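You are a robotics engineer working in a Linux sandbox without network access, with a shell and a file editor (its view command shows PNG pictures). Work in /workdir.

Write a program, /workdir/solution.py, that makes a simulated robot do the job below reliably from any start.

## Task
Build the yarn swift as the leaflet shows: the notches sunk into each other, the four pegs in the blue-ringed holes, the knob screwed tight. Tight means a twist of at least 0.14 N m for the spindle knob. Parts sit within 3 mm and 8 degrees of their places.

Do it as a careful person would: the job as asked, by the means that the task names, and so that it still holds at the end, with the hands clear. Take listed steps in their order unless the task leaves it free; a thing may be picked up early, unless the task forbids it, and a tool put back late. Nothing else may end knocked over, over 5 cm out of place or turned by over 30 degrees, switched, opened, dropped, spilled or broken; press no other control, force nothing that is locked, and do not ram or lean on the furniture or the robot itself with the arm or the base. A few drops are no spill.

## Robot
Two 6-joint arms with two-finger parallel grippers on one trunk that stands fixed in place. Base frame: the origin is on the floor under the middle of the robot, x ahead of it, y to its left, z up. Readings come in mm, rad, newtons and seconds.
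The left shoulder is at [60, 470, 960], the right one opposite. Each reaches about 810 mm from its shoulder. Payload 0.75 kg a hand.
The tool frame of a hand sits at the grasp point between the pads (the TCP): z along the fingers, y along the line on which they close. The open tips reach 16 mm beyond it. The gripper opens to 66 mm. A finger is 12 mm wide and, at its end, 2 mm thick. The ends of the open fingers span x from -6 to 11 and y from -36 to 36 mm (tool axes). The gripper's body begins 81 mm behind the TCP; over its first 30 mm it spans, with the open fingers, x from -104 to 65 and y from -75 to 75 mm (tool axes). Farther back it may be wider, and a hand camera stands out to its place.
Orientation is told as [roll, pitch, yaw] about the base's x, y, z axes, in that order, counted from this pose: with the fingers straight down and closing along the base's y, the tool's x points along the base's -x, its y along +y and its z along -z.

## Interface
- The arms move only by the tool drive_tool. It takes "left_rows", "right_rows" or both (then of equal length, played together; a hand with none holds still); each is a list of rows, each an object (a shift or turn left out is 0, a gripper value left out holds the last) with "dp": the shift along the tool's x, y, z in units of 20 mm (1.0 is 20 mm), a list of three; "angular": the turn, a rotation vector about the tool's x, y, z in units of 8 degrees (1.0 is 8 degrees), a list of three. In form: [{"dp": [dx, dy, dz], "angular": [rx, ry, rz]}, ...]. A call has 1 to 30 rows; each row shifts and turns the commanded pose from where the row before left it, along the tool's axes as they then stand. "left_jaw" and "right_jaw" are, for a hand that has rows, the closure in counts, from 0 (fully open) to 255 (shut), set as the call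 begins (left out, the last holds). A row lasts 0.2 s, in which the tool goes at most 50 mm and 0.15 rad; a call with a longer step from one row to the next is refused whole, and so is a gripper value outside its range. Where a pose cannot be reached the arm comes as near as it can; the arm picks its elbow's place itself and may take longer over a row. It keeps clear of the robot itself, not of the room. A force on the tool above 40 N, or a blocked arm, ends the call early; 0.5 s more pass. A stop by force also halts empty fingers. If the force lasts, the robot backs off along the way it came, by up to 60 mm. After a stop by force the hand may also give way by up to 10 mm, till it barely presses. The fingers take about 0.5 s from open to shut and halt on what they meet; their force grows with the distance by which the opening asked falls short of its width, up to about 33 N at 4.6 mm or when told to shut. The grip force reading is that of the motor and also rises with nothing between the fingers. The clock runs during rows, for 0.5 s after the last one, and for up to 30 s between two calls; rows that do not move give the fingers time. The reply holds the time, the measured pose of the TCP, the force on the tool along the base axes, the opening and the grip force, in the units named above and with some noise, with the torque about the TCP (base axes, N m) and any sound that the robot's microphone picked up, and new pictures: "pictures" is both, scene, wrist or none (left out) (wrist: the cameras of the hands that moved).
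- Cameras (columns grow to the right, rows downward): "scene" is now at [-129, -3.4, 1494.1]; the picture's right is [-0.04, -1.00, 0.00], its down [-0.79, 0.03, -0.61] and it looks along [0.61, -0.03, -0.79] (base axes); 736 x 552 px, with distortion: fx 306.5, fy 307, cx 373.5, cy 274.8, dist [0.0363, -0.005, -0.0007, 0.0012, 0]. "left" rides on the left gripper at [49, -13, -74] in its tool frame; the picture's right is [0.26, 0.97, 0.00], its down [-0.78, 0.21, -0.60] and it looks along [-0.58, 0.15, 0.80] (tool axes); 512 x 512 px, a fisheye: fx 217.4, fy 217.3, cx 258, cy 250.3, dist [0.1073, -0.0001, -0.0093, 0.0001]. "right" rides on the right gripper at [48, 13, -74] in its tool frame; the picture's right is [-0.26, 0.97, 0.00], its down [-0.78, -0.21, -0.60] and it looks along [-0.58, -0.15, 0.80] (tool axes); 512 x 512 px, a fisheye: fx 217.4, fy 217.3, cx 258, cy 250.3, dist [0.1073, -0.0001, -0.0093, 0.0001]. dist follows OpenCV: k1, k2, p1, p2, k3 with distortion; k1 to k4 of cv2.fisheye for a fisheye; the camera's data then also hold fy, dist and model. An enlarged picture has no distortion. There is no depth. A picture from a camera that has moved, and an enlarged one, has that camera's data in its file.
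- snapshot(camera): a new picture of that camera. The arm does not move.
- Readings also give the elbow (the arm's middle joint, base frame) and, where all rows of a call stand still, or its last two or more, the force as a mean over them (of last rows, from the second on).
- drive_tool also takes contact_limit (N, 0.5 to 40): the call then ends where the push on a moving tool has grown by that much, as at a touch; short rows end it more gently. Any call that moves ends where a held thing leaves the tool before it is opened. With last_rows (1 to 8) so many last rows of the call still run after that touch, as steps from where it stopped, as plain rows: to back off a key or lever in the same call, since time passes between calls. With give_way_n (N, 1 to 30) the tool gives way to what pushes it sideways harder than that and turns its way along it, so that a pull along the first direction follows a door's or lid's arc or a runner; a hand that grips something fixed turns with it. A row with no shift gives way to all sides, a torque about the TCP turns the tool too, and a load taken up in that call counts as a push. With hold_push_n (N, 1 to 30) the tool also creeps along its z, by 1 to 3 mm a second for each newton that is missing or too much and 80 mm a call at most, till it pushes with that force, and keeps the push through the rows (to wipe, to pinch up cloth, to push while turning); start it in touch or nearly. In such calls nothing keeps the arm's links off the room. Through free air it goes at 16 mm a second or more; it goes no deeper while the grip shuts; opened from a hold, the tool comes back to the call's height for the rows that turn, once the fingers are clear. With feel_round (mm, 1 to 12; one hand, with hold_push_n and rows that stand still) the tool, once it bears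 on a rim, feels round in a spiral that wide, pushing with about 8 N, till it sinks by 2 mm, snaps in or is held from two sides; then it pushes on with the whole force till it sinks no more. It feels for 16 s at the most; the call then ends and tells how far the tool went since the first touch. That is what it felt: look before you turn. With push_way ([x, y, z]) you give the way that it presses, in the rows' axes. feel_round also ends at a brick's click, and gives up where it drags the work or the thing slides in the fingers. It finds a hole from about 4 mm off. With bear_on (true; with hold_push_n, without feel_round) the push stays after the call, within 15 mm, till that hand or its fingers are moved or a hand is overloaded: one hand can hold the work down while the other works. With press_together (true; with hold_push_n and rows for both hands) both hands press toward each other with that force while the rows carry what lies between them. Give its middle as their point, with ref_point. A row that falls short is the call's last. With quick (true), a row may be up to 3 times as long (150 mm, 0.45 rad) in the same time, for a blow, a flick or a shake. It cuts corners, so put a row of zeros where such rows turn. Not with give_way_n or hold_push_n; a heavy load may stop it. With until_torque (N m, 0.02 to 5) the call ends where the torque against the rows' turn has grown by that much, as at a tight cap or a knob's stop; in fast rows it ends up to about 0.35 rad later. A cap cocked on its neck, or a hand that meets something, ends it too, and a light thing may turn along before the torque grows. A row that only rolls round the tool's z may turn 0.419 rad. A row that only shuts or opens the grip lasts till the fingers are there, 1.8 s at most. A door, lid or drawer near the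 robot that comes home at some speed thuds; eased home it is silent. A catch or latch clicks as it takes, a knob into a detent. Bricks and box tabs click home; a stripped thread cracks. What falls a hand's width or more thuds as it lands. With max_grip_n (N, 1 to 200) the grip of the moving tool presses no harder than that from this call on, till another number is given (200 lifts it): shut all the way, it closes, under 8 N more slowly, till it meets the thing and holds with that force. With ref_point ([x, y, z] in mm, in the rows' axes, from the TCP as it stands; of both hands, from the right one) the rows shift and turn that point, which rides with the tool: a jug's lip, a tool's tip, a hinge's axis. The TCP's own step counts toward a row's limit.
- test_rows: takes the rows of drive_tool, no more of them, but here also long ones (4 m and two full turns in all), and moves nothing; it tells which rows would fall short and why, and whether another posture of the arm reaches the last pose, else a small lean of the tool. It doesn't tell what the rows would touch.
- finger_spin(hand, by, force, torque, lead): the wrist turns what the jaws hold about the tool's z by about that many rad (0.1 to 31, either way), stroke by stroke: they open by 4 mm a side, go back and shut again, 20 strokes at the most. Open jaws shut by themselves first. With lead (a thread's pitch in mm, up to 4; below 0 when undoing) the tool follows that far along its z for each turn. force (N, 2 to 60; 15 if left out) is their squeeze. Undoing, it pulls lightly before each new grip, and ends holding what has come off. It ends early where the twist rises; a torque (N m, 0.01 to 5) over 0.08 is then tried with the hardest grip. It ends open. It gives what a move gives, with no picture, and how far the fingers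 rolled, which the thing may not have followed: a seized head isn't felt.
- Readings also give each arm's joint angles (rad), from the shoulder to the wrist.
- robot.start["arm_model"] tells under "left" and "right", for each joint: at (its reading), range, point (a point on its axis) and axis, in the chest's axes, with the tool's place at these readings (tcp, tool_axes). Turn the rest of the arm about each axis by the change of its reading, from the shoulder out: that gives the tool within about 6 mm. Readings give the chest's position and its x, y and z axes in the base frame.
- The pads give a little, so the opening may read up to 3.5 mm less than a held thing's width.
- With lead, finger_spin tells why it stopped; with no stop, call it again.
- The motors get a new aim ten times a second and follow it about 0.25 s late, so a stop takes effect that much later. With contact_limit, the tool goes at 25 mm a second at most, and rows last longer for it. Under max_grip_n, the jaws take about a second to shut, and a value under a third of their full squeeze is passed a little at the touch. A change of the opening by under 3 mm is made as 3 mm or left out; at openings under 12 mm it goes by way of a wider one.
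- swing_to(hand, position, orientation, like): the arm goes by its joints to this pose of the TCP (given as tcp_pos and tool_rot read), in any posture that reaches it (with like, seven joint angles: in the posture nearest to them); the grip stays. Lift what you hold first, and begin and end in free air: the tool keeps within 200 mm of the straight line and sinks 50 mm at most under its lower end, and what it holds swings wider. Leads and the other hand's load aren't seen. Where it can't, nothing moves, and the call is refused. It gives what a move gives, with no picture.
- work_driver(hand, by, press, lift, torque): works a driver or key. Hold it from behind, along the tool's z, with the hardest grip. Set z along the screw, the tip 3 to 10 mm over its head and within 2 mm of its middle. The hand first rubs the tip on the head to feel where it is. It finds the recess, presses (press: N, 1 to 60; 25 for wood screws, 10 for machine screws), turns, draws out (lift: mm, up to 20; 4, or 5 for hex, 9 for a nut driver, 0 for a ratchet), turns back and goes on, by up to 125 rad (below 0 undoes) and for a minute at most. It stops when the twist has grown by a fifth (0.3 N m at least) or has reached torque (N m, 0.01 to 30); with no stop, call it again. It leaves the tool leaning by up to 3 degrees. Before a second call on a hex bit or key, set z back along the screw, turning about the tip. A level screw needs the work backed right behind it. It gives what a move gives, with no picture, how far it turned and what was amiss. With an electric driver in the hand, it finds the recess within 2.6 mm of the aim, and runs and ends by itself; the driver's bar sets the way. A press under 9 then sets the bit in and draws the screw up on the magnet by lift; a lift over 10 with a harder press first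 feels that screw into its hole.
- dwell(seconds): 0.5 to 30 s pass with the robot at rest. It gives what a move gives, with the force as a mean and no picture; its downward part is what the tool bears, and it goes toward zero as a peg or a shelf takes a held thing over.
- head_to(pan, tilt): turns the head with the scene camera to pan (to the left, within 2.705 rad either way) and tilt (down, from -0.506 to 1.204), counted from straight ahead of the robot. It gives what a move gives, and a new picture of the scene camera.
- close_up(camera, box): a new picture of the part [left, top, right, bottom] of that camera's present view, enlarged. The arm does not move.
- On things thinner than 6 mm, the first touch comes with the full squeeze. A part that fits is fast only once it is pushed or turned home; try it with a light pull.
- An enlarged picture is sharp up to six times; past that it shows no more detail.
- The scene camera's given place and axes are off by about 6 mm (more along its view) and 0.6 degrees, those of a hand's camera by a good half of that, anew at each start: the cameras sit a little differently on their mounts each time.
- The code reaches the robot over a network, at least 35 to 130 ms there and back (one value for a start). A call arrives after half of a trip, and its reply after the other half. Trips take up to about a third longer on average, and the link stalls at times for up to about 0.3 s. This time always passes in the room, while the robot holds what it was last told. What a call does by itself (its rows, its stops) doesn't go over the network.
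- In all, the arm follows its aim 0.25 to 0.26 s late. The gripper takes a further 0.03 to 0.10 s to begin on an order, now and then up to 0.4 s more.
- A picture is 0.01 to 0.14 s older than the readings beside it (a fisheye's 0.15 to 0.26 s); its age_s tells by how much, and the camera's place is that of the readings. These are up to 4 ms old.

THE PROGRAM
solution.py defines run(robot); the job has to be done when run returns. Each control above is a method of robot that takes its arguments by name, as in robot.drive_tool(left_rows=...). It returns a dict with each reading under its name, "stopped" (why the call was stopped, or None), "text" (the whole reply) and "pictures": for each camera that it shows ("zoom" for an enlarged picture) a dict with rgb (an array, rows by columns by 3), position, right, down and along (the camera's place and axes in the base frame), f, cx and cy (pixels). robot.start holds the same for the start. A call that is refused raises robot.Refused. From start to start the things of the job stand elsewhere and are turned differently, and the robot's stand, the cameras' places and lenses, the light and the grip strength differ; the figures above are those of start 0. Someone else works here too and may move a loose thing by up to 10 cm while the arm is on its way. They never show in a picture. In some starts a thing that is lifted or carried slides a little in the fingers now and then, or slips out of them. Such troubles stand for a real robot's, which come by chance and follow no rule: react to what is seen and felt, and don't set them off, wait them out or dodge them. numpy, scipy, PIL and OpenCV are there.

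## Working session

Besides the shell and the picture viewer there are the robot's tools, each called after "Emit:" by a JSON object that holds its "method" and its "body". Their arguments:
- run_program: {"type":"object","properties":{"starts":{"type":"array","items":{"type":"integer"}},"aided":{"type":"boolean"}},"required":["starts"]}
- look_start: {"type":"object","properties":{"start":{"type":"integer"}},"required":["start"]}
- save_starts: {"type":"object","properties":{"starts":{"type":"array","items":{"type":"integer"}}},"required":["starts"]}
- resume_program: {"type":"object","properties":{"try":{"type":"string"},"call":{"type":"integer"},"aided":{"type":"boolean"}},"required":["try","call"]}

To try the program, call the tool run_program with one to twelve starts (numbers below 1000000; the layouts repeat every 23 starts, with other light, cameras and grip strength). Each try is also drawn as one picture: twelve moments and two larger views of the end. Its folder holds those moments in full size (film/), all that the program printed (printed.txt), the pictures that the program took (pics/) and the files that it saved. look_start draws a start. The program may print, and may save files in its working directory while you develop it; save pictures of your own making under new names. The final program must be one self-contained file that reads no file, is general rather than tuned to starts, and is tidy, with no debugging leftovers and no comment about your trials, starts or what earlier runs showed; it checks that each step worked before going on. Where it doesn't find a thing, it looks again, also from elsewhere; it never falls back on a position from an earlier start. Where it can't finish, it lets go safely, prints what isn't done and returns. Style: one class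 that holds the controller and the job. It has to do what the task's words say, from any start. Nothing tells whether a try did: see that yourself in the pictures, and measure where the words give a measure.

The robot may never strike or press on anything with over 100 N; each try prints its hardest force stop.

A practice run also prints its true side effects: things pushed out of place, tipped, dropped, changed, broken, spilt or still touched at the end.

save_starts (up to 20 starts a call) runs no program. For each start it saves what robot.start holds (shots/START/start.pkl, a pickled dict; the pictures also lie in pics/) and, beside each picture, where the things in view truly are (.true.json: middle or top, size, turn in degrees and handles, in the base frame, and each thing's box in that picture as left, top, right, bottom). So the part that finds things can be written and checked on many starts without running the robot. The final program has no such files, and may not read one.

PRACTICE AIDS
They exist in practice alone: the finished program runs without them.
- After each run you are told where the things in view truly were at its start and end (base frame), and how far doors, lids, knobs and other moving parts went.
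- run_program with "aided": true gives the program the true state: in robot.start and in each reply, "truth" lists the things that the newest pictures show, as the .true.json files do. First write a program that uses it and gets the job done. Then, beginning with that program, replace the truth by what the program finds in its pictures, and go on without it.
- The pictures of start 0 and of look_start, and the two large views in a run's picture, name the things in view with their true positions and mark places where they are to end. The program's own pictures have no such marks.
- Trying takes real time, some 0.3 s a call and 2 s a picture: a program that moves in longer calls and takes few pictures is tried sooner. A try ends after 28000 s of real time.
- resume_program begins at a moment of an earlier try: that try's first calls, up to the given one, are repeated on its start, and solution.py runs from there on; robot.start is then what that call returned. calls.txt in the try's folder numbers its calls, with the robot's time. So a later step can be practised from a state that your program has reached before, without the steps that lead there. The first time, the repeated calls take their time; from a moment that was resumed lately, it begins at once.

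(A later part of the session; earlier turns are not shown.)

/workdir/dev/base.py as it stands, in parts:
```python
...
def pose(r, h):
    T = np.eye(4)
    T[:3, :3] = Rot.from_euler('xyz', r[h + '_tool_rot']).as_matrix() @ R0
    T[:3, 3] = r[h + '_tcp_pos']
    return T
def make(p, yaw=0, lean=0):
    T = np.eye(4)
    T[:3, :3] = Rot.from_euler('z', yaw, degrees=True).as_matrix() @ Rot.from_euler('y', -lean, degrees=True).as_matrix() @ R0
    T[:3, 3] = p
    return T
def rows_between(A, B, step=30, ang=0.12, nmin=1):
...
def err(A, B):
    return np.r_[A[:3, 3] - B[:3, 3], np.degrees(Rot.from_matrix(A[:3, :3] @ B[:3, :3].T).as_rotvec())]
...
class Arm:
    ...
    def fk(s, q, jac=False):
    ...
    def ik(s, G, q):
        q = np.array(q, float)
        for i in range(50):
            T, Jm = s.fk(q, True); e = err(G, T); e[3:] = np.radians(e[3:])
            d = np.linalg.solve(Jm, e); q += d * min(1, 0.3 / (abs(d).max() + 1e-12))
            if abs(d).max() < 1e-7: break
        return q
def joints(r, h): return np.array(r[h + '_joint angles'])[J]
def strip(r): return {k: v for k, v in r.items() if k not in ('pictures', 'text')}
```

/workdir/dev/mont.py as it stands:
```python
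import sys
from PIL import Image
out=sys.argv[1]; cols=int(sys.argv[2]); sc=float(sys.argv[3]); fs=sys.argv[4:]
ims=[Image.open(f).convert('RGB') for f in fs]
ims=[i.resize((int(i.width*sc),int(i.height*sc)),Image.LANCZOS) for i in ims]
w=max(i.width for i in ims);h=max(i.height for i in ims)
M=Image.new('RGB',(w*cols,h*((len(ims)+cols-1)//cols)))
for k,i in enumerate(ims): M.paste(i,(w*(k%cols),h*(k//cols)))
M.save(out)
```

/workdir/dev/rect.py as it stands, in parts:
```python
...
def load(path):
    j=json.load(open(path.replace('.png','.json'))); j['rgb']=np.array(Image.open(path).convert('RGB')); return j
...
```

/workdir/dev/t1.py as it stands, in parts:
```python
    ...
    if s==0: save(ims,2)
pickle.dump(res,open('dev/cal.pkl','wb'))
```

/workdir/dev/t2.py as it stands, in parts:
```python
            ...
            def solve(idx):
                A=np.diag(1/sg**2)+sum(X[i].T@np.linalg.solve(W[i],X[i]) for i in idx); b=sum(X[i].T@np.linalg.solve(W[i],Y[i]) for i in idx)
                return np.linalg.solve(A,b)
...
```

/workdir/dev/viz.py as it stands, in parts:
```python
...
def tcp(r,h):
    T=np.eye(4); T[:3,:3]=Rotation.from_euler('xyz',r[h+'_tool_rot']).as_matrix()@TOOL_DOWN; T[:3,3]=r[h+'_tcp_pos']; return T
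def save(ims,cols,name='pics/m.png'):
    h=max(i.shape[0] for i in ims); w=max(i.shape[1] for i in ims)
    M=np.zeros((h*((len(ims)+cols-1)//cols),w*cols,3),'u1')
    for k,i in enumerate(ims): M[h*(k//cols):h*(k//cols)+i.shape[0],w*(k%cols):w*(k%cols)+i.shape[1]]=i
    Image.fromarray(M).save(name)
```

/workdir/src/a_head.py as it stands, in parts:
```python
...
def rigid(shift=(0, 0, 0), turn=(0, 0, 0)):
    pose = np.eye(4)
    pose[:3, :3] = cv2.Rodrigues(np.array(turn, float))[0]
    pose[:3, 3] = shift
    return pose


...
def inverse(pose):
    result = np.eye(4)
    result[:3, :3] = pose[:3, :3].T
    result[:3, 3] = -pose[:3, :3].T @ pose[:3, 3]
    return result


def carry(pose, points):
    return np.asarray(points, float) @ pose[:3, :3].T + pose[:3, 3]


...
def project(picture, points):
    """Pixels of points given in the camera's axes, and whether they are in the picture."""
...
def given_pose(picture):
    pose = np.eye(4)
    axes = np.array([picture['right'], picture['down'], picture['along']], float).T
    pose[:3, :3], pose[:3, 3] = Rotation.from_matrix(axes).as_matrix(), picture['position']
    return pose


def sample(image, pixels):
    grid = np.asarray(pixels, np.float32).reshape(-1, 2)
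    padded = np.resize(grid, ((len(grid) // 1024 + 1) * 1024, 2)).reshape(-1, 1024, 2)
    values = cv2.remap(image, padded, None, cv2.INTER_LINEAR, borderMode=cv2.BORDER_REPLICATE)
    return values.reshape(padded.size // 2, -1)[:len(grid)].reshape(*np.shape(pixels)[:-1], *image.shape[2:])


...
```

```bash
cd /workdir; cat > dev/t3.py <<'EOF'
from base import *
log=pickle.load(open('runs/004_start0/log.pkl','rb')); S=pickle.load(open('shots/0/start.pkl','rb'))
for h in('left','right'):
    arm=Arm(S,h); L=[];T=[]
    for hh,qc,q,r in log:
        if hh!=h: continue
        _,Jm=arm.fk(q,True); w=np.r_[np.array(r[h+'_wrist_force'])/1000,r[h+'_moment']]
        L.append(qc-q); T.append(Jm.T@w)
    L=np.array(L);T=np.array(T)
    for j in range(6):
        k,c=np.polyfit(L[:,j],T[:,j],1); print(h,j,'K',round(k,1),'c',round(c,2),'res',round(np.std(T[:,j]-k*L[:,j]-c),2),'lag range',(np.percentile(L[:,j],[5,95])*1000),'tau range',np.percentile(T[:,j],[5,95]))
EOF
python3 dev/t3.py
cat dev/base.py > solution.py; cat >> solution.py <<'EOF'
def run(robot):
    S=robot.start; out=open('out.txt','w'); log=[]
    rng=np.random.default_rng(1)
    for h,s in (('left',1),('right',-1)):
        arm=Arm(S,h); q=arm.ik(pose(S,h),joints(S,h)); qc=q.copy()
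        X=np.array([[0,0,0,0,0,0],[2.5,12,6,3,4,2.5]]).T*1e-3
        P=np.array([np.diag([0.01,d*0.4])**2 for d in X[:,1]]); 
        def send(qs):
            nonlocal qc,q
            rows=[]; A=arm.fk(qc)
            for x in qs:
                B=arm.fk(x); rows+=rows_between(A,B,48,0.145); A=B
            r=robot.drive_tool(**{h+'_rows':rows}); qc=qs[-1].copy(); q0=q; q=arm.ik(pose(r,h),joints(r,h))
            for j in range(6):
                d=q[j]-q0[j]
                P[j,0,0]+=(0.03*np.abs(q-q0).max())**2+0.0003**2
                if abs(d)>0.004:
                    H=np.array([1,np.sign(d)]); K=P[j]@H/(H@P[j]@H+0.0015**2); X[j]+=K*(qc[j]-q[j]-H@X[j]); P[j]-=np.outer(K,H@P[j])
            log.append((h,qc.copy(),q.copy(),strip(r)))
            return r
        def glide(G,step=35,only=None):
            qt=arm.ik(G,q); d=qt-q
            if only is not None:
                T,Jm=arm.fk(q,True); d=np.zeros(6); d[3:5]=np.linalg.solve(Jm[:2,3:5],(G-T)[:2,3])
            mv=np.abs(d)>0.0012
            lag=np.where(mv,X[:,0]+np.sign(d)*X[:,1],qc-q); d=d*mv
            n=int(np.ceil(max(np.linalg.norm((G-arm.fk(q))[:3,3])/step,np.abs(d).max()/0.12,0.1)))
            qs=[q+lag+d*k/n for k in range(0 if only is None else 1,n+1)]
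            return send(qs+[qs[-1]])
        for trial in range(8):
            p=np.array([rng.uniform(330,400),s*rng.uniform(10,60),900]); yaw=-s*55+rng.uniform(-40,40)
            glide(make(p+[0,s*100,30],yaw)); glide(make(p+[0,0,25],yaw))
            G=make(p,yaw); glide(G); e1=err(arm.fk(q),G)
            n=0
            while n<5 and np.linalg.norm(err(arm.fk(q),G)[:2])>0.5:
                glide(G,only=True); n+=1
            e2=err(arm.fk(q),G)
            G=arm.fk(q); G[2,3]-=8; glide(G,step=4 if trial%2 else 8); e3=err(arm.fk(q),G)
            print(h,e1[:3],n,e2[:5],e3[:3],X[:,1]*1000,file=out)
        glide(make([250,s*400,950],0))
    pickle.dump(log,open('log.pkl','wb'))
EOF
```

```text
left 0 K -22.3 c 0.03 res 0.26 lag range [-4.22  4.49] tau range [-0.45  0.41]
left 1 K 7.9 c 0.28 res 0.41 lag range [-30.09   8.35] tau range [-0.42  0.97]
left 2 K -96.6 c 0.52 res 0.74 lag range [-7.93 16.69] tau range [-1.51  1.57]
left 3 K -16.5 c -0.02 res 0.09 lag range [-6.61  5.05] tau range [-0.18  0.18]
left 4 K 88.1 c 0.32 res 0.67 lag range [-12.93   4.26] tau range [-1.26  0.97]
left 5 K -1.5 c -0.0 res 0.02 lag range [-6.85  4.63] tau range [-0.03  0.03]
right 0 K -15.5 c 0.01 res 0.16 lag range [-2.08  4.06] tau range [-0.28  0.24]
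right 1 K 1.5 c 0.13 res 0.18 lag range [-22.82   2.03] tau range [-0.2   0.37]
right 2 K -97.9 c -0.44 res 0.37 lag range [-15.4    4.15] tau range [-1.04  1.05]
right 3 K -11.3 c 0.28 res 0.09 lag range [18.67 31.38] tau range [-0.18  0.14]
right 4 K 67.8 c -0.08 res 0.31 lag range [-5.26  7.6 ] tau range [-0.61  0.51]
right 5 K -1.2 c -0.02 res 0.03 lag range [-19.85  -7.38] tau range [-0.04  0.05]
```

Emit:
{"method": "run_program", "body": {"starts": [2]}}

```text
start 2: the program ran to its end; ended at 168 s after 127 calls; force stops 0; side effects: none; picture: runs/006_start2/film.png
truly, at the start (base frame, mm): long swift foot middle [491.0, -63.0, 785.0], turned 71.0 degrees; short swift foot middle [443.0, 202.0, 750.0], turned -2.0 degrees; tall spacer middle [314.0, -446.0, 755.0], turned -122.0 degrees; lower swift arm middle [482.0, 313.0, 749.0], turned -12.0 degrees; upper swift arm middle [499.0, 464.0, 749.0], turned -1.0 degrees; nylon washer middle [370.0, -101.0, 745.0], turned 27.0 degrees; skein peg middle [498.0, -355.0, 802.0], turned -105.0 degrees; skein peg middle [487.0, -397.0, 802.0], turned -105.0 degrees; skein peg middle [476.0, -438.0, 802.0], turned -105.0 degrees; skein peg middle [465.0, -480.0, 802.0], turned -105.0 degrees; yarn guide post middle [454.0, -521.0, 810.0], turned -105.0 degrees; spindle knob middle [599.0, -351.0, 751.0], turned -156.0 degrees; peg block middle [476.0, -438.0, 752.0], turned -105.0 degrees
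truly, at the end (base frame, mm): long swift foot middle [491.0, -63.0, 785.0], turned 71.0 degrees; short swift foot middle [443.0, 202.0, 750.0], turned -2.0 degrees; tall spacer middle [314.0, -446.0, 755.0], turned -122.0 degrees; lower swift arm middle [482.0, 313.0, 749.0], turned -12.0 degrees; upper swift arm middle [499.0, 464.0, 749.0], turned -1.0 degrees; nylon washer middle [370.0, -101.0, 745.0], turned 27.0 degrees; skein peg middle [498.0, -355.0, 802.0], turned -105.0 degrees; skein peg middle [487.0, -397.0, 802.0], turned -105.0 degrees; skein peg middle [476.0, -438.0, 802.0], turned -105.0 degrees; skein peg middle [465.0, -480.0, 802.0], turned -105.0 degrees; yarn guide post middle [454.0, -521.0, 810.0], turned -105.0 degrees; spindle knob middle [599.0, -351.0, 751.0], turned -156.0 degrees; peg block middle [476.0, -438.0, 752.0], turned -105.0 degrees
```

```bash
cd /workdir; cat $(ls -d runs/* | tail -1)/out.txt
```

```text
left [2.27 0.68 1.4 ] 4 [ 0.07  0.18 -0.8  -0.23  0.49] [-0.6 -0.2  0. ] [ 1.75 11.89  7.89  3.05  4.38  2.17]
left [-0.01 -0.19 -4.2 ] 0 [-0.01 -0.19 -4.2   0.01 -0.26] [ 1.6 -0.1  4.2] [ 1.71 12.63  6.24  3.09  3.53  2.19]
left [ 0.46 -1.16  0.4 ] 4 [-0.34 -0.06 -3.1   0.29  0.01] [ 0.5 -0.9 -0.6] [ 1.72 12.16  6.49  3.07  2.58  2.19]
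left [ 0.67 -0.18  0.5 ] 2 [-0.23  0.32 -2.1   0.32  0.25] [ 0.7 -0.9  1.1] [ 1.73 11.74  7.34  3.06  2.87  2.23]
left [ 1.72 -1.02  0.5 ] 5 [ 0.22 -0.52 -3.3   0.26  0.82] [ 0.6 -1.   0.3] [ 1.33 11.72  9.41  2.77  2.35  1.86]
left [-0.34  1.   -0.8 ] 5 [ 0.26  0.8  -4.    0.2   0.1 ] [-0.3 -0.6 -0.3] [ 1.32 11.69  9.25  2.77  2.36  1.87]
left [-0.14  0.88 -2.2 ] 2 [ 0.46  0.18 -5.5   0.24  0.04] [-0.8  1.2  0.4] [ 1.31 11.64  8.95  2.77  2.38  1.88]
left [ 0.97  1.24 -1.9 ] 5 [-0.73  0.84 -4.2   0.26  0.88] [0.  0.2 1. ] [ 0.94 11.67  9.15  2.52  2.55  0.85]
right [ 0.08 -0.86 -1.2 ] 5 [ 0.48 -0.56 -3.4  -0.26  0.02] [0.3 0.5 2.9] [ 2.5  11.71  0.23  3.    2.54  2.56]
right [1.82 2.73 5.4 ] 2 [ 0.02 -0.27  1.7  -0.34 -0.02] [1.2 1.4 0.9] [ 2.48 12.44  2.84  3.    5.41  2.63]
right [ 4.18 -0.21  1.5 ] 4 [ 0.18 -0.11 -0.1   0.29  0.88] [-0.2  0.  -0.6] [ 1.6  12.6   1.57  3.    4.46  2.63]
right [4.63 0.45 3.4 ] 3 [0.03 0.45 1.6  0.54 1.02] [2.7 0.1 0.8] [ 0.93 12.75  2.46  2.14  4.14  0.85]
right [2.13 0.73 0.8 ] 5 [-0.17 -0.47 -0.2  -0.08  0.72] [1.4 2.3 3.1] [ 0.51 12.93  3.13  1.9   3.95  0.85]
right [-0.16  4.17  3.  ] 5 [ 0.84  1.77 -1.1  -0.16 -0.39] [ 0.5 -0.4  0.8] [ 0.53 13.27  4.28  1.66  3.79 -0.23]
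right [-0.21  2.    2.2 ] 5 [ 0.69  0.6  -2.3  -0.02 -0.11] [-0.4 -1.3  1.3] [ 0.47 13.28  4.56  1.54  3.84 -0.24]
right [1.24 0.74 1.4 ] 5 [-0.26 -0.56 -0.8  -0.01  0.42] [0.7 1.2 0.2] [ 0.31 13.07  4.8   1.43  3.91 -0.24]
```

```bash
cd /workdir; cat > dev/t4.py <<'EOF'
from base import *
import sys
np.set_printoptions(precision=0, suppress=True, linewidth=200, formatter={'float':lambda v:f'{v:6.1f}'})
log=pickle.load(open(sys.argv[1]+'/log.pkl','rb'))
L=[l for l in log if l[0]==sys.argv[2]]
for a,b in list(zip(L,L[1:]))[int(sys.argv[3]):int(sys.argv[4])]:
    print('dcmd',(b[1]-a[1])[:5]*1000,'dq',(b[2]-a[2])[:5]*1000,'lag',(b[1]-b[2])*1000)
EOF
python3 dev/t4.py runs/006_start2 right 24 62
```

```text
dcmd [  -7.7   16.2   47.4   -9.2  -80.0] dq [ -10.2   16.8   31.5   -5.4  -71.8] lag [  -3.1   -0.2   12.8    3.2   -7.9    0.0]
dcmd [   0.0    0.0    0.0   22.1   24.6] dq [  -1.6    1.6    3.0   19.3   21.8] lag [  -1.5   -1.8    9.9    6.0   -5.2    3.5]
dcmd [   0.0    0.0    0.0    3.0  -15.3] dq [   0.9    1.8   -3.0    2.4   -7.1] lag [  -2.4   -3.6   12.8    6.6  -13.4   -0.9]
dcmd [   0.0    0.0    0.0   -6.7    0.0] dq [  -0.6   -0.5    0.9    0.4   -2.6] lag [  -1.8   -3.1   11.9   -0.5  -10.8    1.8]
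dcmd [   0.0    8.8   14.6    0.0  -23.1] dq [  -2.7    7.5   10.5   -3.1  -24.0] lag [   1.0   -1.8   16.0    2.6   -9.9    4.4]
dcmd [ -33.9 -445.0  582.5  -16.7 -163.0] dq [ -32.2 -421.5  585.1  -14.4 -163.8] lag [  -0.8  -25.3   13.4    0.2   -9.1    6.4]
dcmd [ 129.1  310.8 -451.3   -2.1  172.3] dq [ 131.4  281.3 -425.4   -8.2  156.8] lag [  -3.1    4.2  -12.5    6.3    6.4    2.0]
dcmd [  -5.9   24.2   34.2   10.3  -71.3] dq [  -7.9   27.7   20.2    8.8  -60.9] lag [  -1.1    0.8    1.5    7.8   -4.0   -5.4]
dcmd [   0.0    0.0    0.0    7.8   17.8] dq [  -0.4   -0.8    3.5    6.1   14.7] lag [  -0.7    1.5   -2.0    9.5   -0.9   -4.7]
dcmd [   0.0    0.0    0.0    1.5  -15.3] dq [  -0.0    1.4   -1.1    1.4   -6.5] lag [  -0.7    0.2   -0.9    9.7   -9.7   -4.3]
dcmd [   0.0    0.0    0.0    0.0   -0.4] dq [   0.1    0.3   -0.6    0.0    0.2] lag [  -0.8   -0.2   -0.4    9.7  -10.4   -4.4]
dcmd [   0.0    0.0    0.0    0.0    0.7] dq [   0.0    0.0    0.0    0.0    0.0] lag [  -0.8   -0.2   -0.4    9.7   -9.8   -4.4]
dcmd [   0.0    0.0    0.0    0.0    0.0] dq [   0.0    0.0    0.0    0.0    0.0] lag [  -0.8   -0.2   -0.4    9.7   -9.8   -4.4]
dcmd [   0.0    9.6   13.6    0.0  -19.2] dq [   0.3    4.2    9.4   -0.5  -27.6] lag [  -1.1    5.2    3.9   10.2   -1.3   -4.6]
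dcmd [-132.2 -350.6  407.6  -15.3  -83.6] dq [-130.7 -317.8  396.0   -9.1  -77.6] lag [  -2.6  -27.6   15.5    4.0   -7.3   -2.3]
dcmd [ 126.9  300.0 -428.6    0.0  161.6] dq [ 122.3  268.6 -403.6   -4.1  151.1] lag [   2.0    3.9   -9.5    8.1    3.2   -0.9]
dcmd [   3.5   26.1   37.1    6.8  -75.4] dq [   7.4   32.8    8.6    5.3  -56.6] lag [  -1.9   -2.8   19.0    9.6  -15.5   -5.2]
dcmd [   0.0    0.0    0.0  -15.1   28.8] dq [  -1.0    0.6    7.6   -6.6   16.4] lag [  -0.9   -3.4   11.4    1.1   -3.1    1.2]
dcmd [   0.0    0.0    0.0   -0.5  -18.9] dq [   0.2   -1.5    2.6   -6.5   -8.6] lag [  -1.1   -1.9    8.8    7.2  -13.4    0.5]
dcmd [   0.0    0.0    0.0    5.0   -3.5] dq [  -0.3    1.4    2.3    2.2  -10.4] lag [  -0.8   -3.3    6.5    9.9   -6.5    1.3]
dcmd [   0.0    0.0    0.0    0.8    6.8] dq [  -0.1   -0.7    0.9    5.1    5.6] lag [  -0.7   -2.6    5.6    5.6   -5.3    0.6]
dcmd [   0.0    0.0    0.0   -4.6  -10.1] dq [   0.7    0.8   -0.5   -3.8  -13.3] lag [  -1.3   -3.5    6.1    4.8   -2.1    1.0]
dcmd [   0.0   10.6   19.9    0.0  -28.2] dq [  -0.2    5.9   14.5   -2.8  -21.7] lag [  -1.2    1.2   11.4    7.7   -8.5    0.2]
dcmd [-165.2 -215.9  186.4   10.0   12.6] dq [-167.2 -187.9  183.7   13.6    9.0] lag [   0.8  -26.7   14.1    4.1   -5.0    0.7]
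dcmd [ 126.3  339.8 -529.1   -6.4  205.4] dq [ 128.0  316.2 -518.0   -6.0  200.5] lag [  -0.9   -3.1    3.0    3.8   -0.1    4.9]
dcmd [  -3.4    8.8   68.4    5.9  -77.0] dq [   0.2   12.1   46.3    1.8  -61.9] lag [  -4.5   -6.4   25.2    7.9  -15.2    3.5]
dcmd [   0.0    0.0    0.0  -10.7   17.6] dq [  -0.4   -1.2    8.7   -9.0    3.7] lag [  -4.1   -5.2   16.5    6.2   -1.4   -4.2]
dcmd [   0.0    0.0    0.0    6.1  -17.9] dq [  -0.5    2.7    1.0    4.5  -12.7] lag [  -3.6   -7.9   15.4    7.8   -6.5   -2.2]
dcmd [   0.0    0.0    0.0    0.0    8.8] dq [  -0.4   -0.8    4.1    2.2    3.4] lag [  -3.2   -7.1   11.4    5.6   -1.1   -2.5]
dcmd [   0.0    0.0    0.0    0.0  -12.4] dq [   0.1   -0.6    1.4   -0.0   -0.8] lag [  -3.2   -6.5    9.9    5.6  -12.7   -0.5]
dcmd [   0.0    0.0    0.0    0.0   -1.5] dq [  -1.2    1.3   -2.8    1.4   -5.7] lag [  -2.0   -7.9   12.7    4.2   -8.5    0.9]
dcmd [   0.0    8.0   20.3   -0.0  -23.2] dq [  -0.1   -2.2   26.5   -1.8  -25.3] lag [  -1.9    2.3    6.5    6.0   -6.5    0.6]
dcmd [-131.8 -406.0  510.2    5.8 -132.9] dq [-133.7 -380.8  514.5    9.8 -138.9] lag [  -0.0  -22.9    2.2    2.0   -0.5    2.2]
dcmd [ 130.0  327.8 -494.8   -9.1  198.8] dq [ 133.6  301.7 -484.6  -14.0  196.7] lag [  -3.6    3.2   -7.9    6.9    1.6    5.1]
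dcmd [  -5.3   16.1   63.5   10.8  -84.8] dq [  -6.5   15.1   51.5   10.3  -79.8] lag [  -2.5    4.2    4.0    7.4   -3.4    1.3]
dcmd [   0.0    0.0    0.0    3.4   13.6] dq [  -0.4    2.4    2.5    3.2    6.9] lag [  -2.1    1.8    1.6    7.7    3.3   -2.8]
dcmd [   0.0    0.0    0.0    0.0  -11.5] dq [   0.6   -0.3    1.2   -1.6   -2.5] lag [  -2.8    2.1    0.4    9.2   -5.7   -3.7]
dcmd [   0.0    0.0    0.0   -0.0   -1.4] dq [  -0.7    0.6   -1.0    1.9    1.1] lag [  -2.1    1.5    1.4    7.3   -8.2   -2.7]
```

```bash
cd /workdir; cat dev/base.py > solution.py; cat >> solution.py <<'EOF'
np.set_printoptions(linewidth=200, formatter={'float':lambda v:f'{v:6.1f}'})
def run(robot):
    S=robot.start; out=open('out.txt','w')
    h='right'; arm=Arm(S,h)
    G=make([340,-100,900],50)
    r=robot.drive_tool(right_rows=rows_between(pose(S,h),G)+[{}]*3)
    q0=joints(r,h); p0=pose(r,h)
    def show(tag,r): print(tag,(joints(r,h)-q0)*1000,err(pose(r,h),p0)[:3],r[h+'_wrist_force'],file=out)
    for i in range(2): show('dwell     ',robot.dwell(seconds=1))
    for i in range(2): show('zero      ',robot.drive_tool(right_rows=[{}]*2))
    for i in range(4): show('tiny      ',robot.drive_tool(right_rows=[{'angular':[0,0,1e-3]}]))
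    for i in range(6): show('roll 20   ',robot.drive_tool(right_rows=[{'angular':[0,0,np.degrees(0.02)/8]}]))
    def pivot(a):
        M=np.eye(4); M[:3,:3]=Rot.from_rotvec([0,a,0]).as_matrix(); c=np.array([0,0,-199.7]); M[:3,3]=c-M[:3,:3]@c
        return rows_between(np.eye(4),M)
    robot.drive_tool(right_rows=[{'angular':[0,0,-np.degrees(0.12)/8]}])
    for a in [0.02]*3+[0.002]*10+[-0.002]*12: show(f'pitch {a*1000:4.0f}',robot.drive_tool(right_rows=pivot(a)))
    r=robot.test_rows(right_rows=[{'dp':[-30,0,0]}]); print(r,file=out)
    r=robot.test_rows(right_rows=[{'dp':[0,0,0]}]); print(r,file=out)
EOF
```

```text
(no output)
```

Emit:
{"method": "run_program", "body": {"starts": [2]}}

```text
start 2: the program ran to its end; ended at 36 s after 43 calls; force stops 0; side effects: none; picture: runs/007_start2/film.png
truly, at the start (base frame, mm): long swift foot middle [491.0, -63.0, 785.0], turned 71.0 degrees; short swift foot middle [443.0, 202.0, 750.0], turned -2.0 degrees; tall spacer middle [314.0, -446.0, 755.0], turned -122.0 degrees; lower swift arm middle [482.0, 313.0, 749.0], turned -12.0 degrees; upper swift arm middle [499.0, 464.0, 749.0], turned -1.0 degrees; nylon washer middle [370.0, -101.0, 745.0], turned 27.0 degrees; skein peg middle [498.0, -355.0, 802.0], turned -105.0 degrees; skein peg middle [487.0, -397.0, 802.0], turned -105.0 degrees; skein peg middle [476.0, -438.0, 802.0], turned -105.0 degrees; skein peg middle [465.0, -480.0, 802.0], turned -105.0 degrees; yarn guide post middle [454.0, -521.0, 810.0], turned -105.0 degrees; spindle knob middle [599.0, -351.0, 751.0], turned -156.0 degrees; peg block middle [476.0, -438.0, 752.0], turned -105.0 degrees
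truly, at the end (base frame, mm): long swift foot middle [491.0, -63.0, 785.0], turned 71.0 degrees; short swift foot middle [443.0, 202.0, 750.0], turned -2.0 degrees; tall spacer middle [314.0, -446.0, 755.0], turned -122.0 degrees; lower swift arm middle [482.0, 313.0, 749.0], turned -12.0 degrees; upper swift arm middle [499.0, 464.0, 749.0], turned -1.0 degrees; nylon washer middle [370.0, -101.0, 745.0], turned 27.0 degrees; skein peg middle [498.0, -355.0, 802.0], turned -105.0 degrees; skein peg middle [487.0, -397.0, 802.0], turned -105.0 degrees; skein peg middle [476.0, -438.0, 802.0], turned -105.0 degrees; skein peg middle [465.0, -480.0, 802.0], turned -105.0 degrees; yarn guide post middle [454.0, -521.0, 810.0], turned -105.0 degrees; spindle knob middle [599.0, -351.0, 751.0], turned -156.0 degrees; peg block middle [476.0, -438.0, 752.0], turned -105.0 degrees
```

```bash
cd /workdir; cat $(ls -d runs/* | tail -1)/out.txt
```

```text
dwell      [   0.0    0.0    0.0    0.0    0.0    0.0] [   0.1    0.0    0.0] [-1.9, -4.5, 0.2]
dwell      [   0.0    0.0    0.0    0.0    0.0    0.0] [   0.1    0.0    0.0] [-3.0, -3.9, 1.1]
zero       [   0.0    0.0    0.0    0.0    0.0    0.0] [   0.1    0.0    0.0] [-0.6, -3.5, 0.9]
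zero       [   0.0    0.0    0.0    0.0    0.0    0.0] [   0.1    0.0    0.0] [-0.6, -3.8, 0.1]
tiny       [   0.0    0.0    0.0    0.0    0.0    0.0] [   0.1    0.0    0.0] [-1.5, -3.2, -0.8]
tiny       [   0.0    2.0   -4.0    0.0    0.0   -2.0] [   0.5    0.5   -0.3] [-1.4, -3.8, 0.5]
tiny       [   0.0    2.0   -4.0    0.0    0.0   -2.0] [   0.5    0.5   -0.3] [-1.1, -4.9, 1.0]
tiny       [   0.0    4.0   -5.0    0.0    1.0   -2.0] [   0.6    0.6   -0.3] [-2.5, -4.1, 0.1]
roll 20    [   0.0    4.0   -5.0    0.0    1.0    5.0] [   0.4    0.8   -0.3] [-2.1, -3.4, 0.0]
roll 20    [   2.0    4.0   -5.0    0.0    1.0   24.0] [   0.5    1.2   -0.2] [-3.3, -2.6, -0.2]
roll 20    [   2.0    4.0   -5.0    0.0    1.0   49.0] [   0.4    1.3   -0.2] [-1.3, -0.4, 0.4]
roll 20    [   2.0    4.0   -5.0    0.0    1.0   64.0] [   0.4    1.3   -0.2] [-0.4, -1.3, 0.9]
roll 20    [   2.0    4.0   -5.0    0.0    1.0   89.0] [   0.4    1.3   -0.2] [-0.6, -1.4, 0.8]
roll 20    [   2.0    4.0   -5.0    0.0    1.0  103.0] [   0.4    1.3   -0.2] [-2.0, -2.5, -0.6]
pitch   20 [   0.0    4.0  -11.0    0.0   20.0   -5.0] [  -0.8   -1.3    0.6] [-1.0, -3.2, 0.3]
pitch   20 [   0.0    4.0  -11.0    4.0   36.0   -5.0] [  -3.0   -3.3    0.7] [-1.2, -0.8, 0.4]
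pitch   20 [   0.0    5.0  -11.0    4.0   66.0   -5.0] [  -6.8   -7.8    0.8] [-1.3, -2.8, 0.1]
pitch    2 [   0.0    5.0  -12.0    4.0   66.0   -5.0] [  -6.8   -7.8    0.8] [-1.8, -2.4, 0.4]
pitch    2 [   0.0    5.0  -12.0    4.0   66.0   -5.0] [  -6.8   -7.8    0.8] [-0.6, -3.1, 0.6]
pitch    2 [   0.0    5.0  -12.0    4.0   66.0   -5.0] [  -6.8   -7.8    0.8] [0.3, -0.7, 0.3]
pitch    2 [   0.0    5.0  -12.0    4.0   66.0   -5.0] [  -6.8   -7.8    0.8] [-0.1, -0.2, 0.1]
pitch    2 [   0.0    5.0  -12.0    5.0   69.0   -7.0] [  -7.2   -8.2    0.9] [-1.2, -2.5, 0.0]
pitch    2 [   0.0    5.0  -12.0    7.0   71.0   -7.0] [  -7.4   -8.6    0.9] [-1.0, -1.6, 0.3]
pitch    2 [   0.0    5.0  -12.0    7.0   71.0   -7.0] [  -7.5   -8.6    0.9] [-1.1, -2.2, 0.2]
pitch    2 [   0.0    5.0  -12.0    7.0   71.0   -7.0] [  -7.5   -8.6    0.9] [-1.5, -1.2, 0.9]
pitch    2 [   0.0    5.0  -12.0    9.0   76.0   -9.0] [  -8.4   -9.2    0.9] [-0.1, -1.2, 0.3]
pitch    2 [   0.0    5.0  -12.0    7.0   76.0   -9.0] [  -8.2   -9.3    0.9] [-0.2, -0.1, -0.1]
pitch   -2 [   0.0    5.0  -12.0    7.0   78.0   -9.0] [  -8.3   -9.4    0.9] [-1.3, -1.0, 0.9]
pitch   -2 [   0.0    5.0  -12.0    7.0   78.0   -9.0] [  -8.4   -9.5    0.9] [-1.7, -1.8, 1.0]
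pitch   -2 [   0.0    7.0  -12.0    7.0   78.0   -9.0] [  -8.9   -9.6   -0.2] [-3.3, -3.2, -0.5]
pitch   -2 [   0.0    7.0  -12.0    7.0   78.0   -9.0] [  -8.9   -9.6   -0.2] [-1.6, -3.0, 0.2]
pitch   -2 [   0.0    9.0  -14.0    5.0   82.0   -9.0] [  -8.9   -9.8    0.1] [-2.0, -3.7, -0.7]
pitch   -2 [   0.0    9.0  -14.0    5.0   73.0   -9.0] [  -7.4   -8.4    0.0] [0.6, -1.3, 0.0]
pitch   -2 [   0.0    9.0  -14.0    5.0   73.0   -9.0] [  -7.4   -8.4    0.0] [-1.3, -1.9, -0.7]
pitch   -2 [   0.0    9.0  -14.0    5.0   73.0   -9.0] [  -7.4   -8.5    0.0] [-0.7, -0.9, -0.1]
pitch   -2 [   0.0    9.0  -14.0    5.0   73.0   -9.0] [  -7.4   -8.5    0.0] [-0.6, -1.0, 0.0]
pitch   -2 [   0.0    9.0  -16.0    5.0   73.0   -9.0] [  -6.7   -8.0    0.2] [-2.1, -4.1, -0.8]
pitch   -2 [   0.0    9.0  -16.0    2.0   69.0   -9.0] [  -6.1   -7.8    0.3] [-0.8, -2.1, 0.8]
pitch   -2 [   0.0    9.0  -16.0    0.0   69.0   -9.0] [  -6.0   -7.8    0.3] [-1.5, -1.5, 1.7]
{'stopped': None, 'text': 'right hand would fall short: row 1 (row 1: the arm would meet the other arm; short by 571.0 mm and 0.0 rad; no clear posture reaches the last pose from here)', 'right hand would fall short': 'row 1 (row 1: the arm would meet the other arm; short by 571.0 mm and 0.0 rad; no clear posture reaches the last pose from here)', 'pictures': {}}
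{'stopped': None, 'text': 'every row is in reach', 'every row is in reach': '', 'pictures': {}}
```

Emit:
{"method": "look_start", "body": {"start": 9}}

```text
t: 0.0
left_tcp_pos: [323.5, 141.7, 1041.6]
left_tool_rot: [0.014, 0.01, -0.003]
left_wrist_force: [0.7, -0.3, 0.1]
left_moment: [0.0, -0.02, -0.02]
left_finger_gap: 65.9
left_grasp_force: 0.2
left_joint angles: [0.895, 0.223, 0.0, 1.34, 0.0, 1.595, 0.89]
left_elbow: [138.1, 373.0, 1238.9]
right_tcp_pos: [355.6, -217.8, 1012.6]
right_tool_rot: [-0.008, 0.012, 0.002]
right_wrist_force: [1.0, -0.1, -0.6]
right_moment: [0.03, -0.01, -0.01]
right_finger_gap: 65.9
right_grasp_force: 0.1
right_joint angles: [0.705, 0.117, 0.0, 1.583, 0.002, 1.457, 0.702]
right_elbow: [131.9, -409.0, 1251.0]
chest position: [0.2, 0.0, 959.9]
chest axes: [[1.0, 0.0, 0.0], [0.0, 1.0, 0.0], [0.0, 0.0, 1.0]]
head pan, tilt: [0.188, 0.86]
pictures: runs/008_start9/pics/000_scene.png, runs/008_start9/pics/000_right.png, runs/008_start9/pics/000_left.png
```

Emit:
{"method": "save_starts", "body": {"starts": [20,21,22,23,24,25,26,27,28,29,30,31,32,33,34,35,36,37,38,39]}}

```text
shots/20: start.pkl, pics/000_scene.true.json, pics/000_right.true.json, pics/000_left.true.json
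shots/21: start.pkl, pics/000_scene.true.json, pics/000_right.true.json, pics/000_left.true.json
shots/22: start.pkl, pics/000_scene.true.json, pics/000_right.true.json, pics/000_left.true.json
shots/23: start.pkl, pics/000_scene.true.json, pics/000_right.true.json, pics/000_left.true.json
shots/24: start.pkl, pics/000_scene.true.json, pics/000_right.true.json, pics/000_left.true.json
shots/25: start.pkl, pics/000_scene.true.json, pics/000_right.true.json, pics/000_left.true.json
shots/26: start.pkl, pics/000_scene.true.json, pics/000_right.true.json, pics/000_left.true.json
shots/27: start.pkl, pics/000_scene.true.json, pics/000_right.true.json, pics/000_left.true.json
shots/28: start.pkl, pics/000_scene.true.json, pics/000_right.true.json, pics/000_left.true.json
shots/29: start.pkl, pics/000_scene.true.json, pics/000_right.true.json, pics/000_left.true.json
shots/30: start.pkl, pics/000_scene.true.json, pics/000_right.true.json, pics/000_left.true.json
shots/31: start.pkl, pics/000_scene.true.json, pics/000_right.true.json, pics/000_left.true.json
shots/32: start.pkl, pics/000_scene.true.json, pics/000_right.true.json, pics/000_left.true.json
shots/33: start.pkl, pics/000_scene.true.json, pics/000_right.true.json, pics/000_left.true.json
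shots/34: start.pkl, pics/000_scene.true.json, pics/000_right.true.json, pics/000_left.true.json
shots/35: start.pkl, pics/000_scene.true.json, pics/000_right.true.json, pics/000_left.true.json
shots/36: start.pkl, pics/000_scene.true.json, pics/000_right.true.json, pics/000_left.true.json
shots/37: start.pkl, pics/000_scene.true.json, pics/000_right.true.json, pics/000_left.true.json
shots/38: start.pkl, pics/000_scene.true.json, pics/000_right.true.json, pics/000_left.true.json
shots/39: start.pkl, pics/000_scene.true.json, pics/000_right.true.json, pics/000_left.true.json
```

```bash
cd /workdir; python3 - <<'EOF'
import json,pickle,numpy as np
for s in (20,21,22,23,24,32):
    t=json.load(open(f'shots/{s}/pics/000_scene.true.json'))['things']
    st=pickle.load(open(f'shots/{s}/start.pkl','rb'))
    p=st['pictures']
    print(s, st['left_tcp_pos'], st['right_tcp_pos'], st['head pan, tilt'], p['scene']['f'],p['scene']['cx'],p['left']['f'],p['left']['cx'])
    print('   ', '; '.join(f"{x['name'].replace('swift ','').replace('skein ','')} {[int(v) for v in x['centre']]} {int(x['yaw'])}" for x in t))
EOF
python3 dev/mont.py pics/m.png 2 0.85 shots/{20,21,22,17}/pics/000_scene.png
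```

```text
20 [366.5, 200.0, 1031.5] [415.1, -767.6, 974.3] [0.117, 0.995] 361.7 373.5 217.4 258.0
    long foot [505, 103, 785] 12; short foot [624, 224, 750] 0; tall spacer [488, -429, 755] 134; lower arm [552, 418, 749] -5; upper arm [581, 314, 749] 2; nylon washer [370, -89, 745] 142; peg [636, -172, 802] -101; peg [628, -214, 802] -101; peg [620, -256, 802] -101; peg [611, -298, 802] -101; yarn guide post [603, -340, 810] -101; spindle knob [469, -290, 751] 91
21 [259.2, 127.0, 1074.5] [261.7, -122.1, 1080.9] [-0.073, 1.086] 270.3 373.5 217.4 258.0
    long foot [501, 101, 785] 79; short foot [355, 161, 750] -94; tall spacer [314, -137, 755] 1; lower arm [469, 443, 749] -177; upper arm [562, 362, 749] 1; nylon washer [387, -21, 745] -98; peg [386, -245, 802] -63; peg [405, -284, 802] -63; peg [424, -322, 802] -63; peg [443, -361, 802] -63; yarn guide post [463, -399, 810] -63; spindle knob [497, -151, 751] 92; peg block [424, -322, 752] -63
22 [366.1, 254.0, 1021.6] [359.4, -674.6, 1034.7] [0.066, 0.874] 312.7 373.5 217.4 258.0
    long foot [436, 81, 785] -45; short foot [494, 276, 750] 1; tall spacer [299, -396, 755] 50; lower arm [492, 549, 749] -165; upper arm [467, 354, 749] -1; nylon washer [599, 80, 745] -7; peg [522, -108, 802] -81; peg [529, -151, 802] -81; peg [535, -193, 802] -81; peg [541, -236, 802] -81; yarn guide post [548, -279, 810] -81; spindle knob [678, -233, 751] -133
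23 [323.7, 140.7, 1045.8] [311.5, -733.6, 1094.8] [-0.016, 0.735] 323.7 373.5 217.4 258.0
    long foot [569, -20, 785] 106; short foot [376, 194, 750] 92; tall spacer [464, -234, 755] -120; lower arm [567, 456, 749] 180; upper arm [583, 361, 749] -13; nylon washer [458, 30, 745] 166; peg [637, -230, 802] -104; peg [626, -271, 802] -104; peg [616, -313, 802] -104; peg [605, -355, 802] -104; yarn guide post [595, -397, 810] -104; spindle knob [491, -369, 751] -67
24 [284.4, 48.1, 1058.0] [339.0, -243.6, 1067.5] [0.154, 0.869] 349.4 373.5 217.4 258.0
    long foot [437, -93, 785] -14; short foot [452, 125, 750] -19; tall spacer [605, -222, 755] -146; lower arm [490, 446, 749] 125; upper arm [506, 270, 749] 1; nylon washer [367, -406, 745] 141; peg [601, -315, 802] -96; peg [597, -358, 802] -96; peg [593, -401, 802] -96; peg [588, -444, 802] -96; yarn guide post [584, -486, 810] -96; spindle knob [451, -378, 751] 118; peg block [593, -401, 752] -96
32 [278.4, 75.7, 1060.6] [306.7, -175.8, 1103.6] [0.021, 0.981] 367.3 373.5 217.4 258.0
    long foot [409, -12, 785] -62; short foot [379, 274, 750] 172; tall spacer [365, -207, 755] 158; lower arm [324, 443, 749] 9; upper arm [377, 343, 749] 0; nylon washer [189, 25, 745] -109; peg [503, -207, 802] -68; peg [519, -247, 802] -68; peg [535, -287, 802] -68; peg [551, -327, 802] -68; yarn guide post [567, -367, 810] -68; spindle knob [313, -379, 751] -77; peg block [535, -287, 752] -68
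```

View /workdir/pics/m.png

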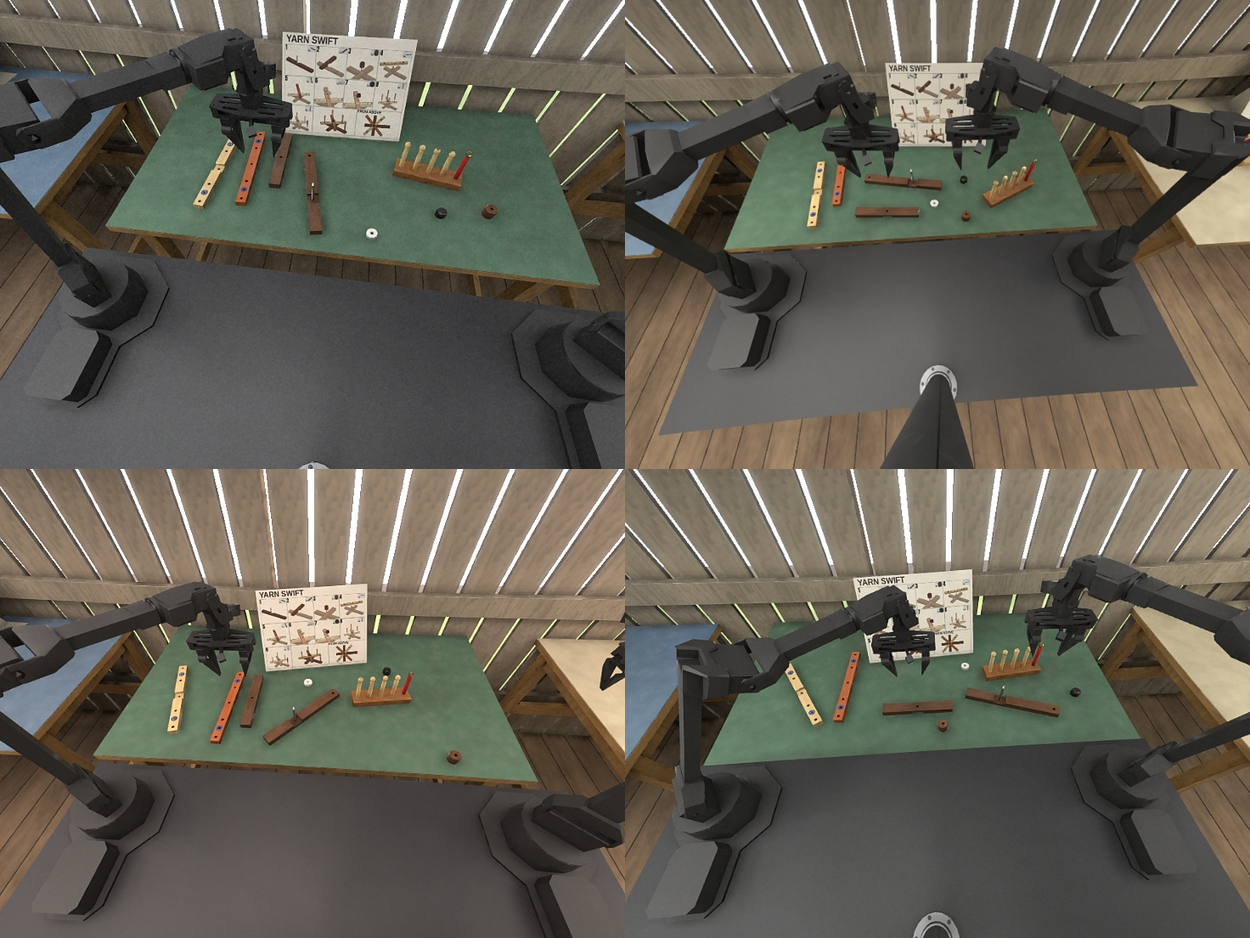

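View /workdir/runs/008_start9/pics/000_scene.png

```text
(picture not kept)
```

```bash
cd /workdir; python3 dev/mont.py pics/m.png 3 0.8 shots/9/pics/000_left.png shots/9/pics/000_right.png shots/32/pics/000_left.png; cat > dev/t5.py <<'EOF'
from viz import *
import pickle
ims=[]
for s in range(23):
    p=pickle.load(open(f'shots/{s}/start.pkl','rb'))['pictures']['scene']
    X,Y=np.meshgrid(np.arange(1000,0,-5.),np.arange(850,-850,-5.),indexing='ij')
    uv,ok=project(p,carry(inverse(given_pose(p)),np.stack([X,Y,X*0+740],-1)))
    im=(sample(p['rgb'],uv)*ok[...,None]).astype('u1')
    for x in (200,400,600): im[(1000-x)//5,::4]=(255,255,0)
    for y in (-470,0,470): im[::4,(850-y)//5]=(255,255,0)
    cv2.putText(im,str(s),(5,20),0,0.7,(255,255,255),2)
    ims.append(im)
save(ims,4,'pics/m2.png')
EOF
python3 dev/t5.py
```

```text
(no output)
```

View /workdir/pics/m2.png

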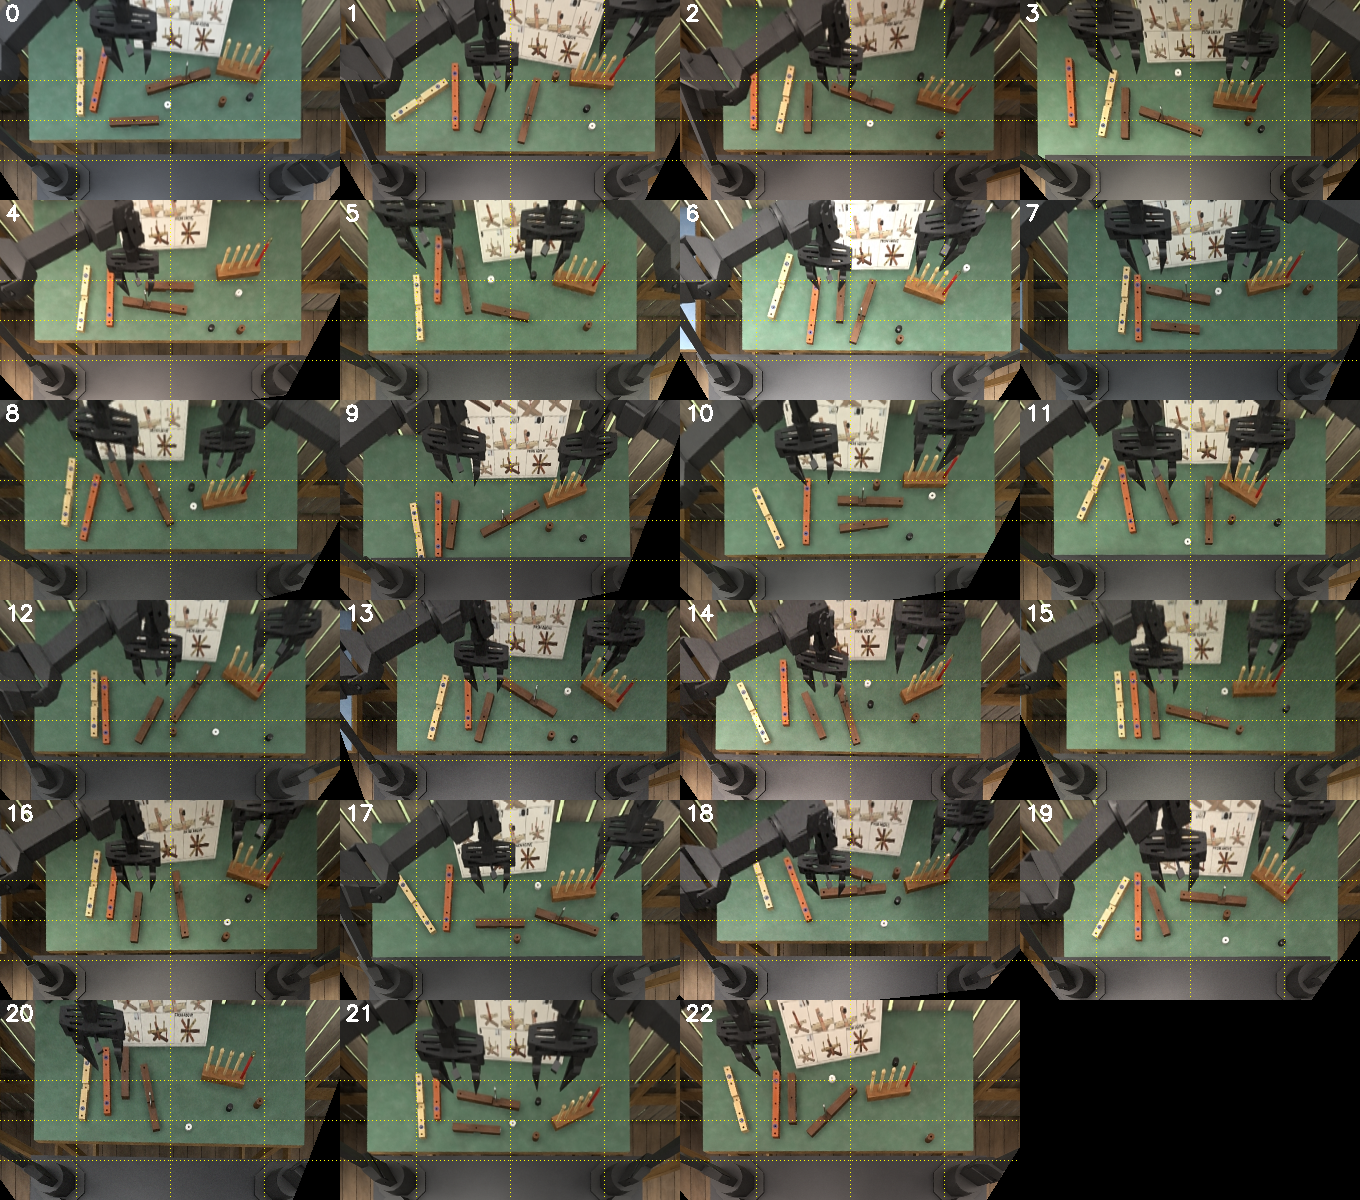

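```bash
cd /workdir; cat > dev/t6.py <<'EOF'
from viz import *
import pickle
res=pickle.load(open('dev/cal.pkl','rb'))
D=pickle.load(open('runs/005_start0/log.pkl','rb')); L=D['log']
g=[l for l in L if l['tag']=='grid']
S=pickle.load(open('shots/0/start.pkl','rb'))
views=[(L[0]['pic'],given_pose(L[0]['pic'])@rigid((-9.8,-1.8,-.65),np.array([-.76,-.43,.25])/57))]
for l,(h,r,T,cov,n) in zip(g,res[0]):
    views.append((l['pic'],T@inverse(tcp(r,h))@given_pose(l['pic'])))
ims=[]
for z in (830,):
  for p,C in views:
    X,Y=np.meshgrid(np.arange(260,80,-1.),np.arange(400,-400,-3.),indexing='ij')
    uv,ok=project(p,carry(inverse(C),np.stack([X,Y,X*0+z],-1)))
    if ok.mean()<0.4: continue
    im=np.clip(sample(p['rgb'],uv)*ok[...,None]*1.5,0,255).astype('u1')
    for x in (200,170,140): im[260-x,::4]=(255,255,0)
    cv2.putText(im,str(C[:3,3].astype(int)),(5,20),0,0.5,(255,255,255),1)
    ims.append(im)
save(ims[:15],5)
EOF
python3 dev/t6.py
cat dev/base.py > solution.py; cat >> solution.py <<'EOF'
def run(robot):
    S = robot.start
    log=[]
    cmd={h:pose(S,h) for h in('left','right')}; last={}
    def go(h,T,**k):
        r=robot.drive_tool(**{h+'_rows':rows_between(cmd[h],T,40,0.14)+[{}]*3},**k); cmd[h]=T.copy(); last[h]=r; return r
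    def pic(h,tag,box=None):
        p=robot.snapshot(camera=h)['pictures'][h] if box is None else robot.close_up(camera=h,box=box)['pictures']['zoom']
        log.append(dict(cam=h,tag=tag,pic=p,r=strip(last[h]),cmd=cmd.get(h)))
    for h,s in(('left',1),('right',-1)):
        for jaw in (0,100,190):
            go(h,make([400,s*450,900],180*0),**{h+'_jaw':jaw}); go(h,cmd[h]); pic(h,'fing',[156,140,356,340]); print(last[h][h+'_finger_gap'])
    go('left',make([390,130,900],-90,80)); 
    for yaw in (90,):
        go('right',make([390,-60,900],yaw,70)); pic('right','other',[156,140,356,340]); pic('left','other',[156,140,356,340])
    for h in ('left','right'):
        print(robot.test_rows(**{h+'_rows':rows_between(cmd[h],make([215,0,770],0),100,0.5)})['text'])
    pickle.dump(dict(log=log,start=strip(S)),open('log.pkl','wb'))
EOF
```

```text
(no output)
```

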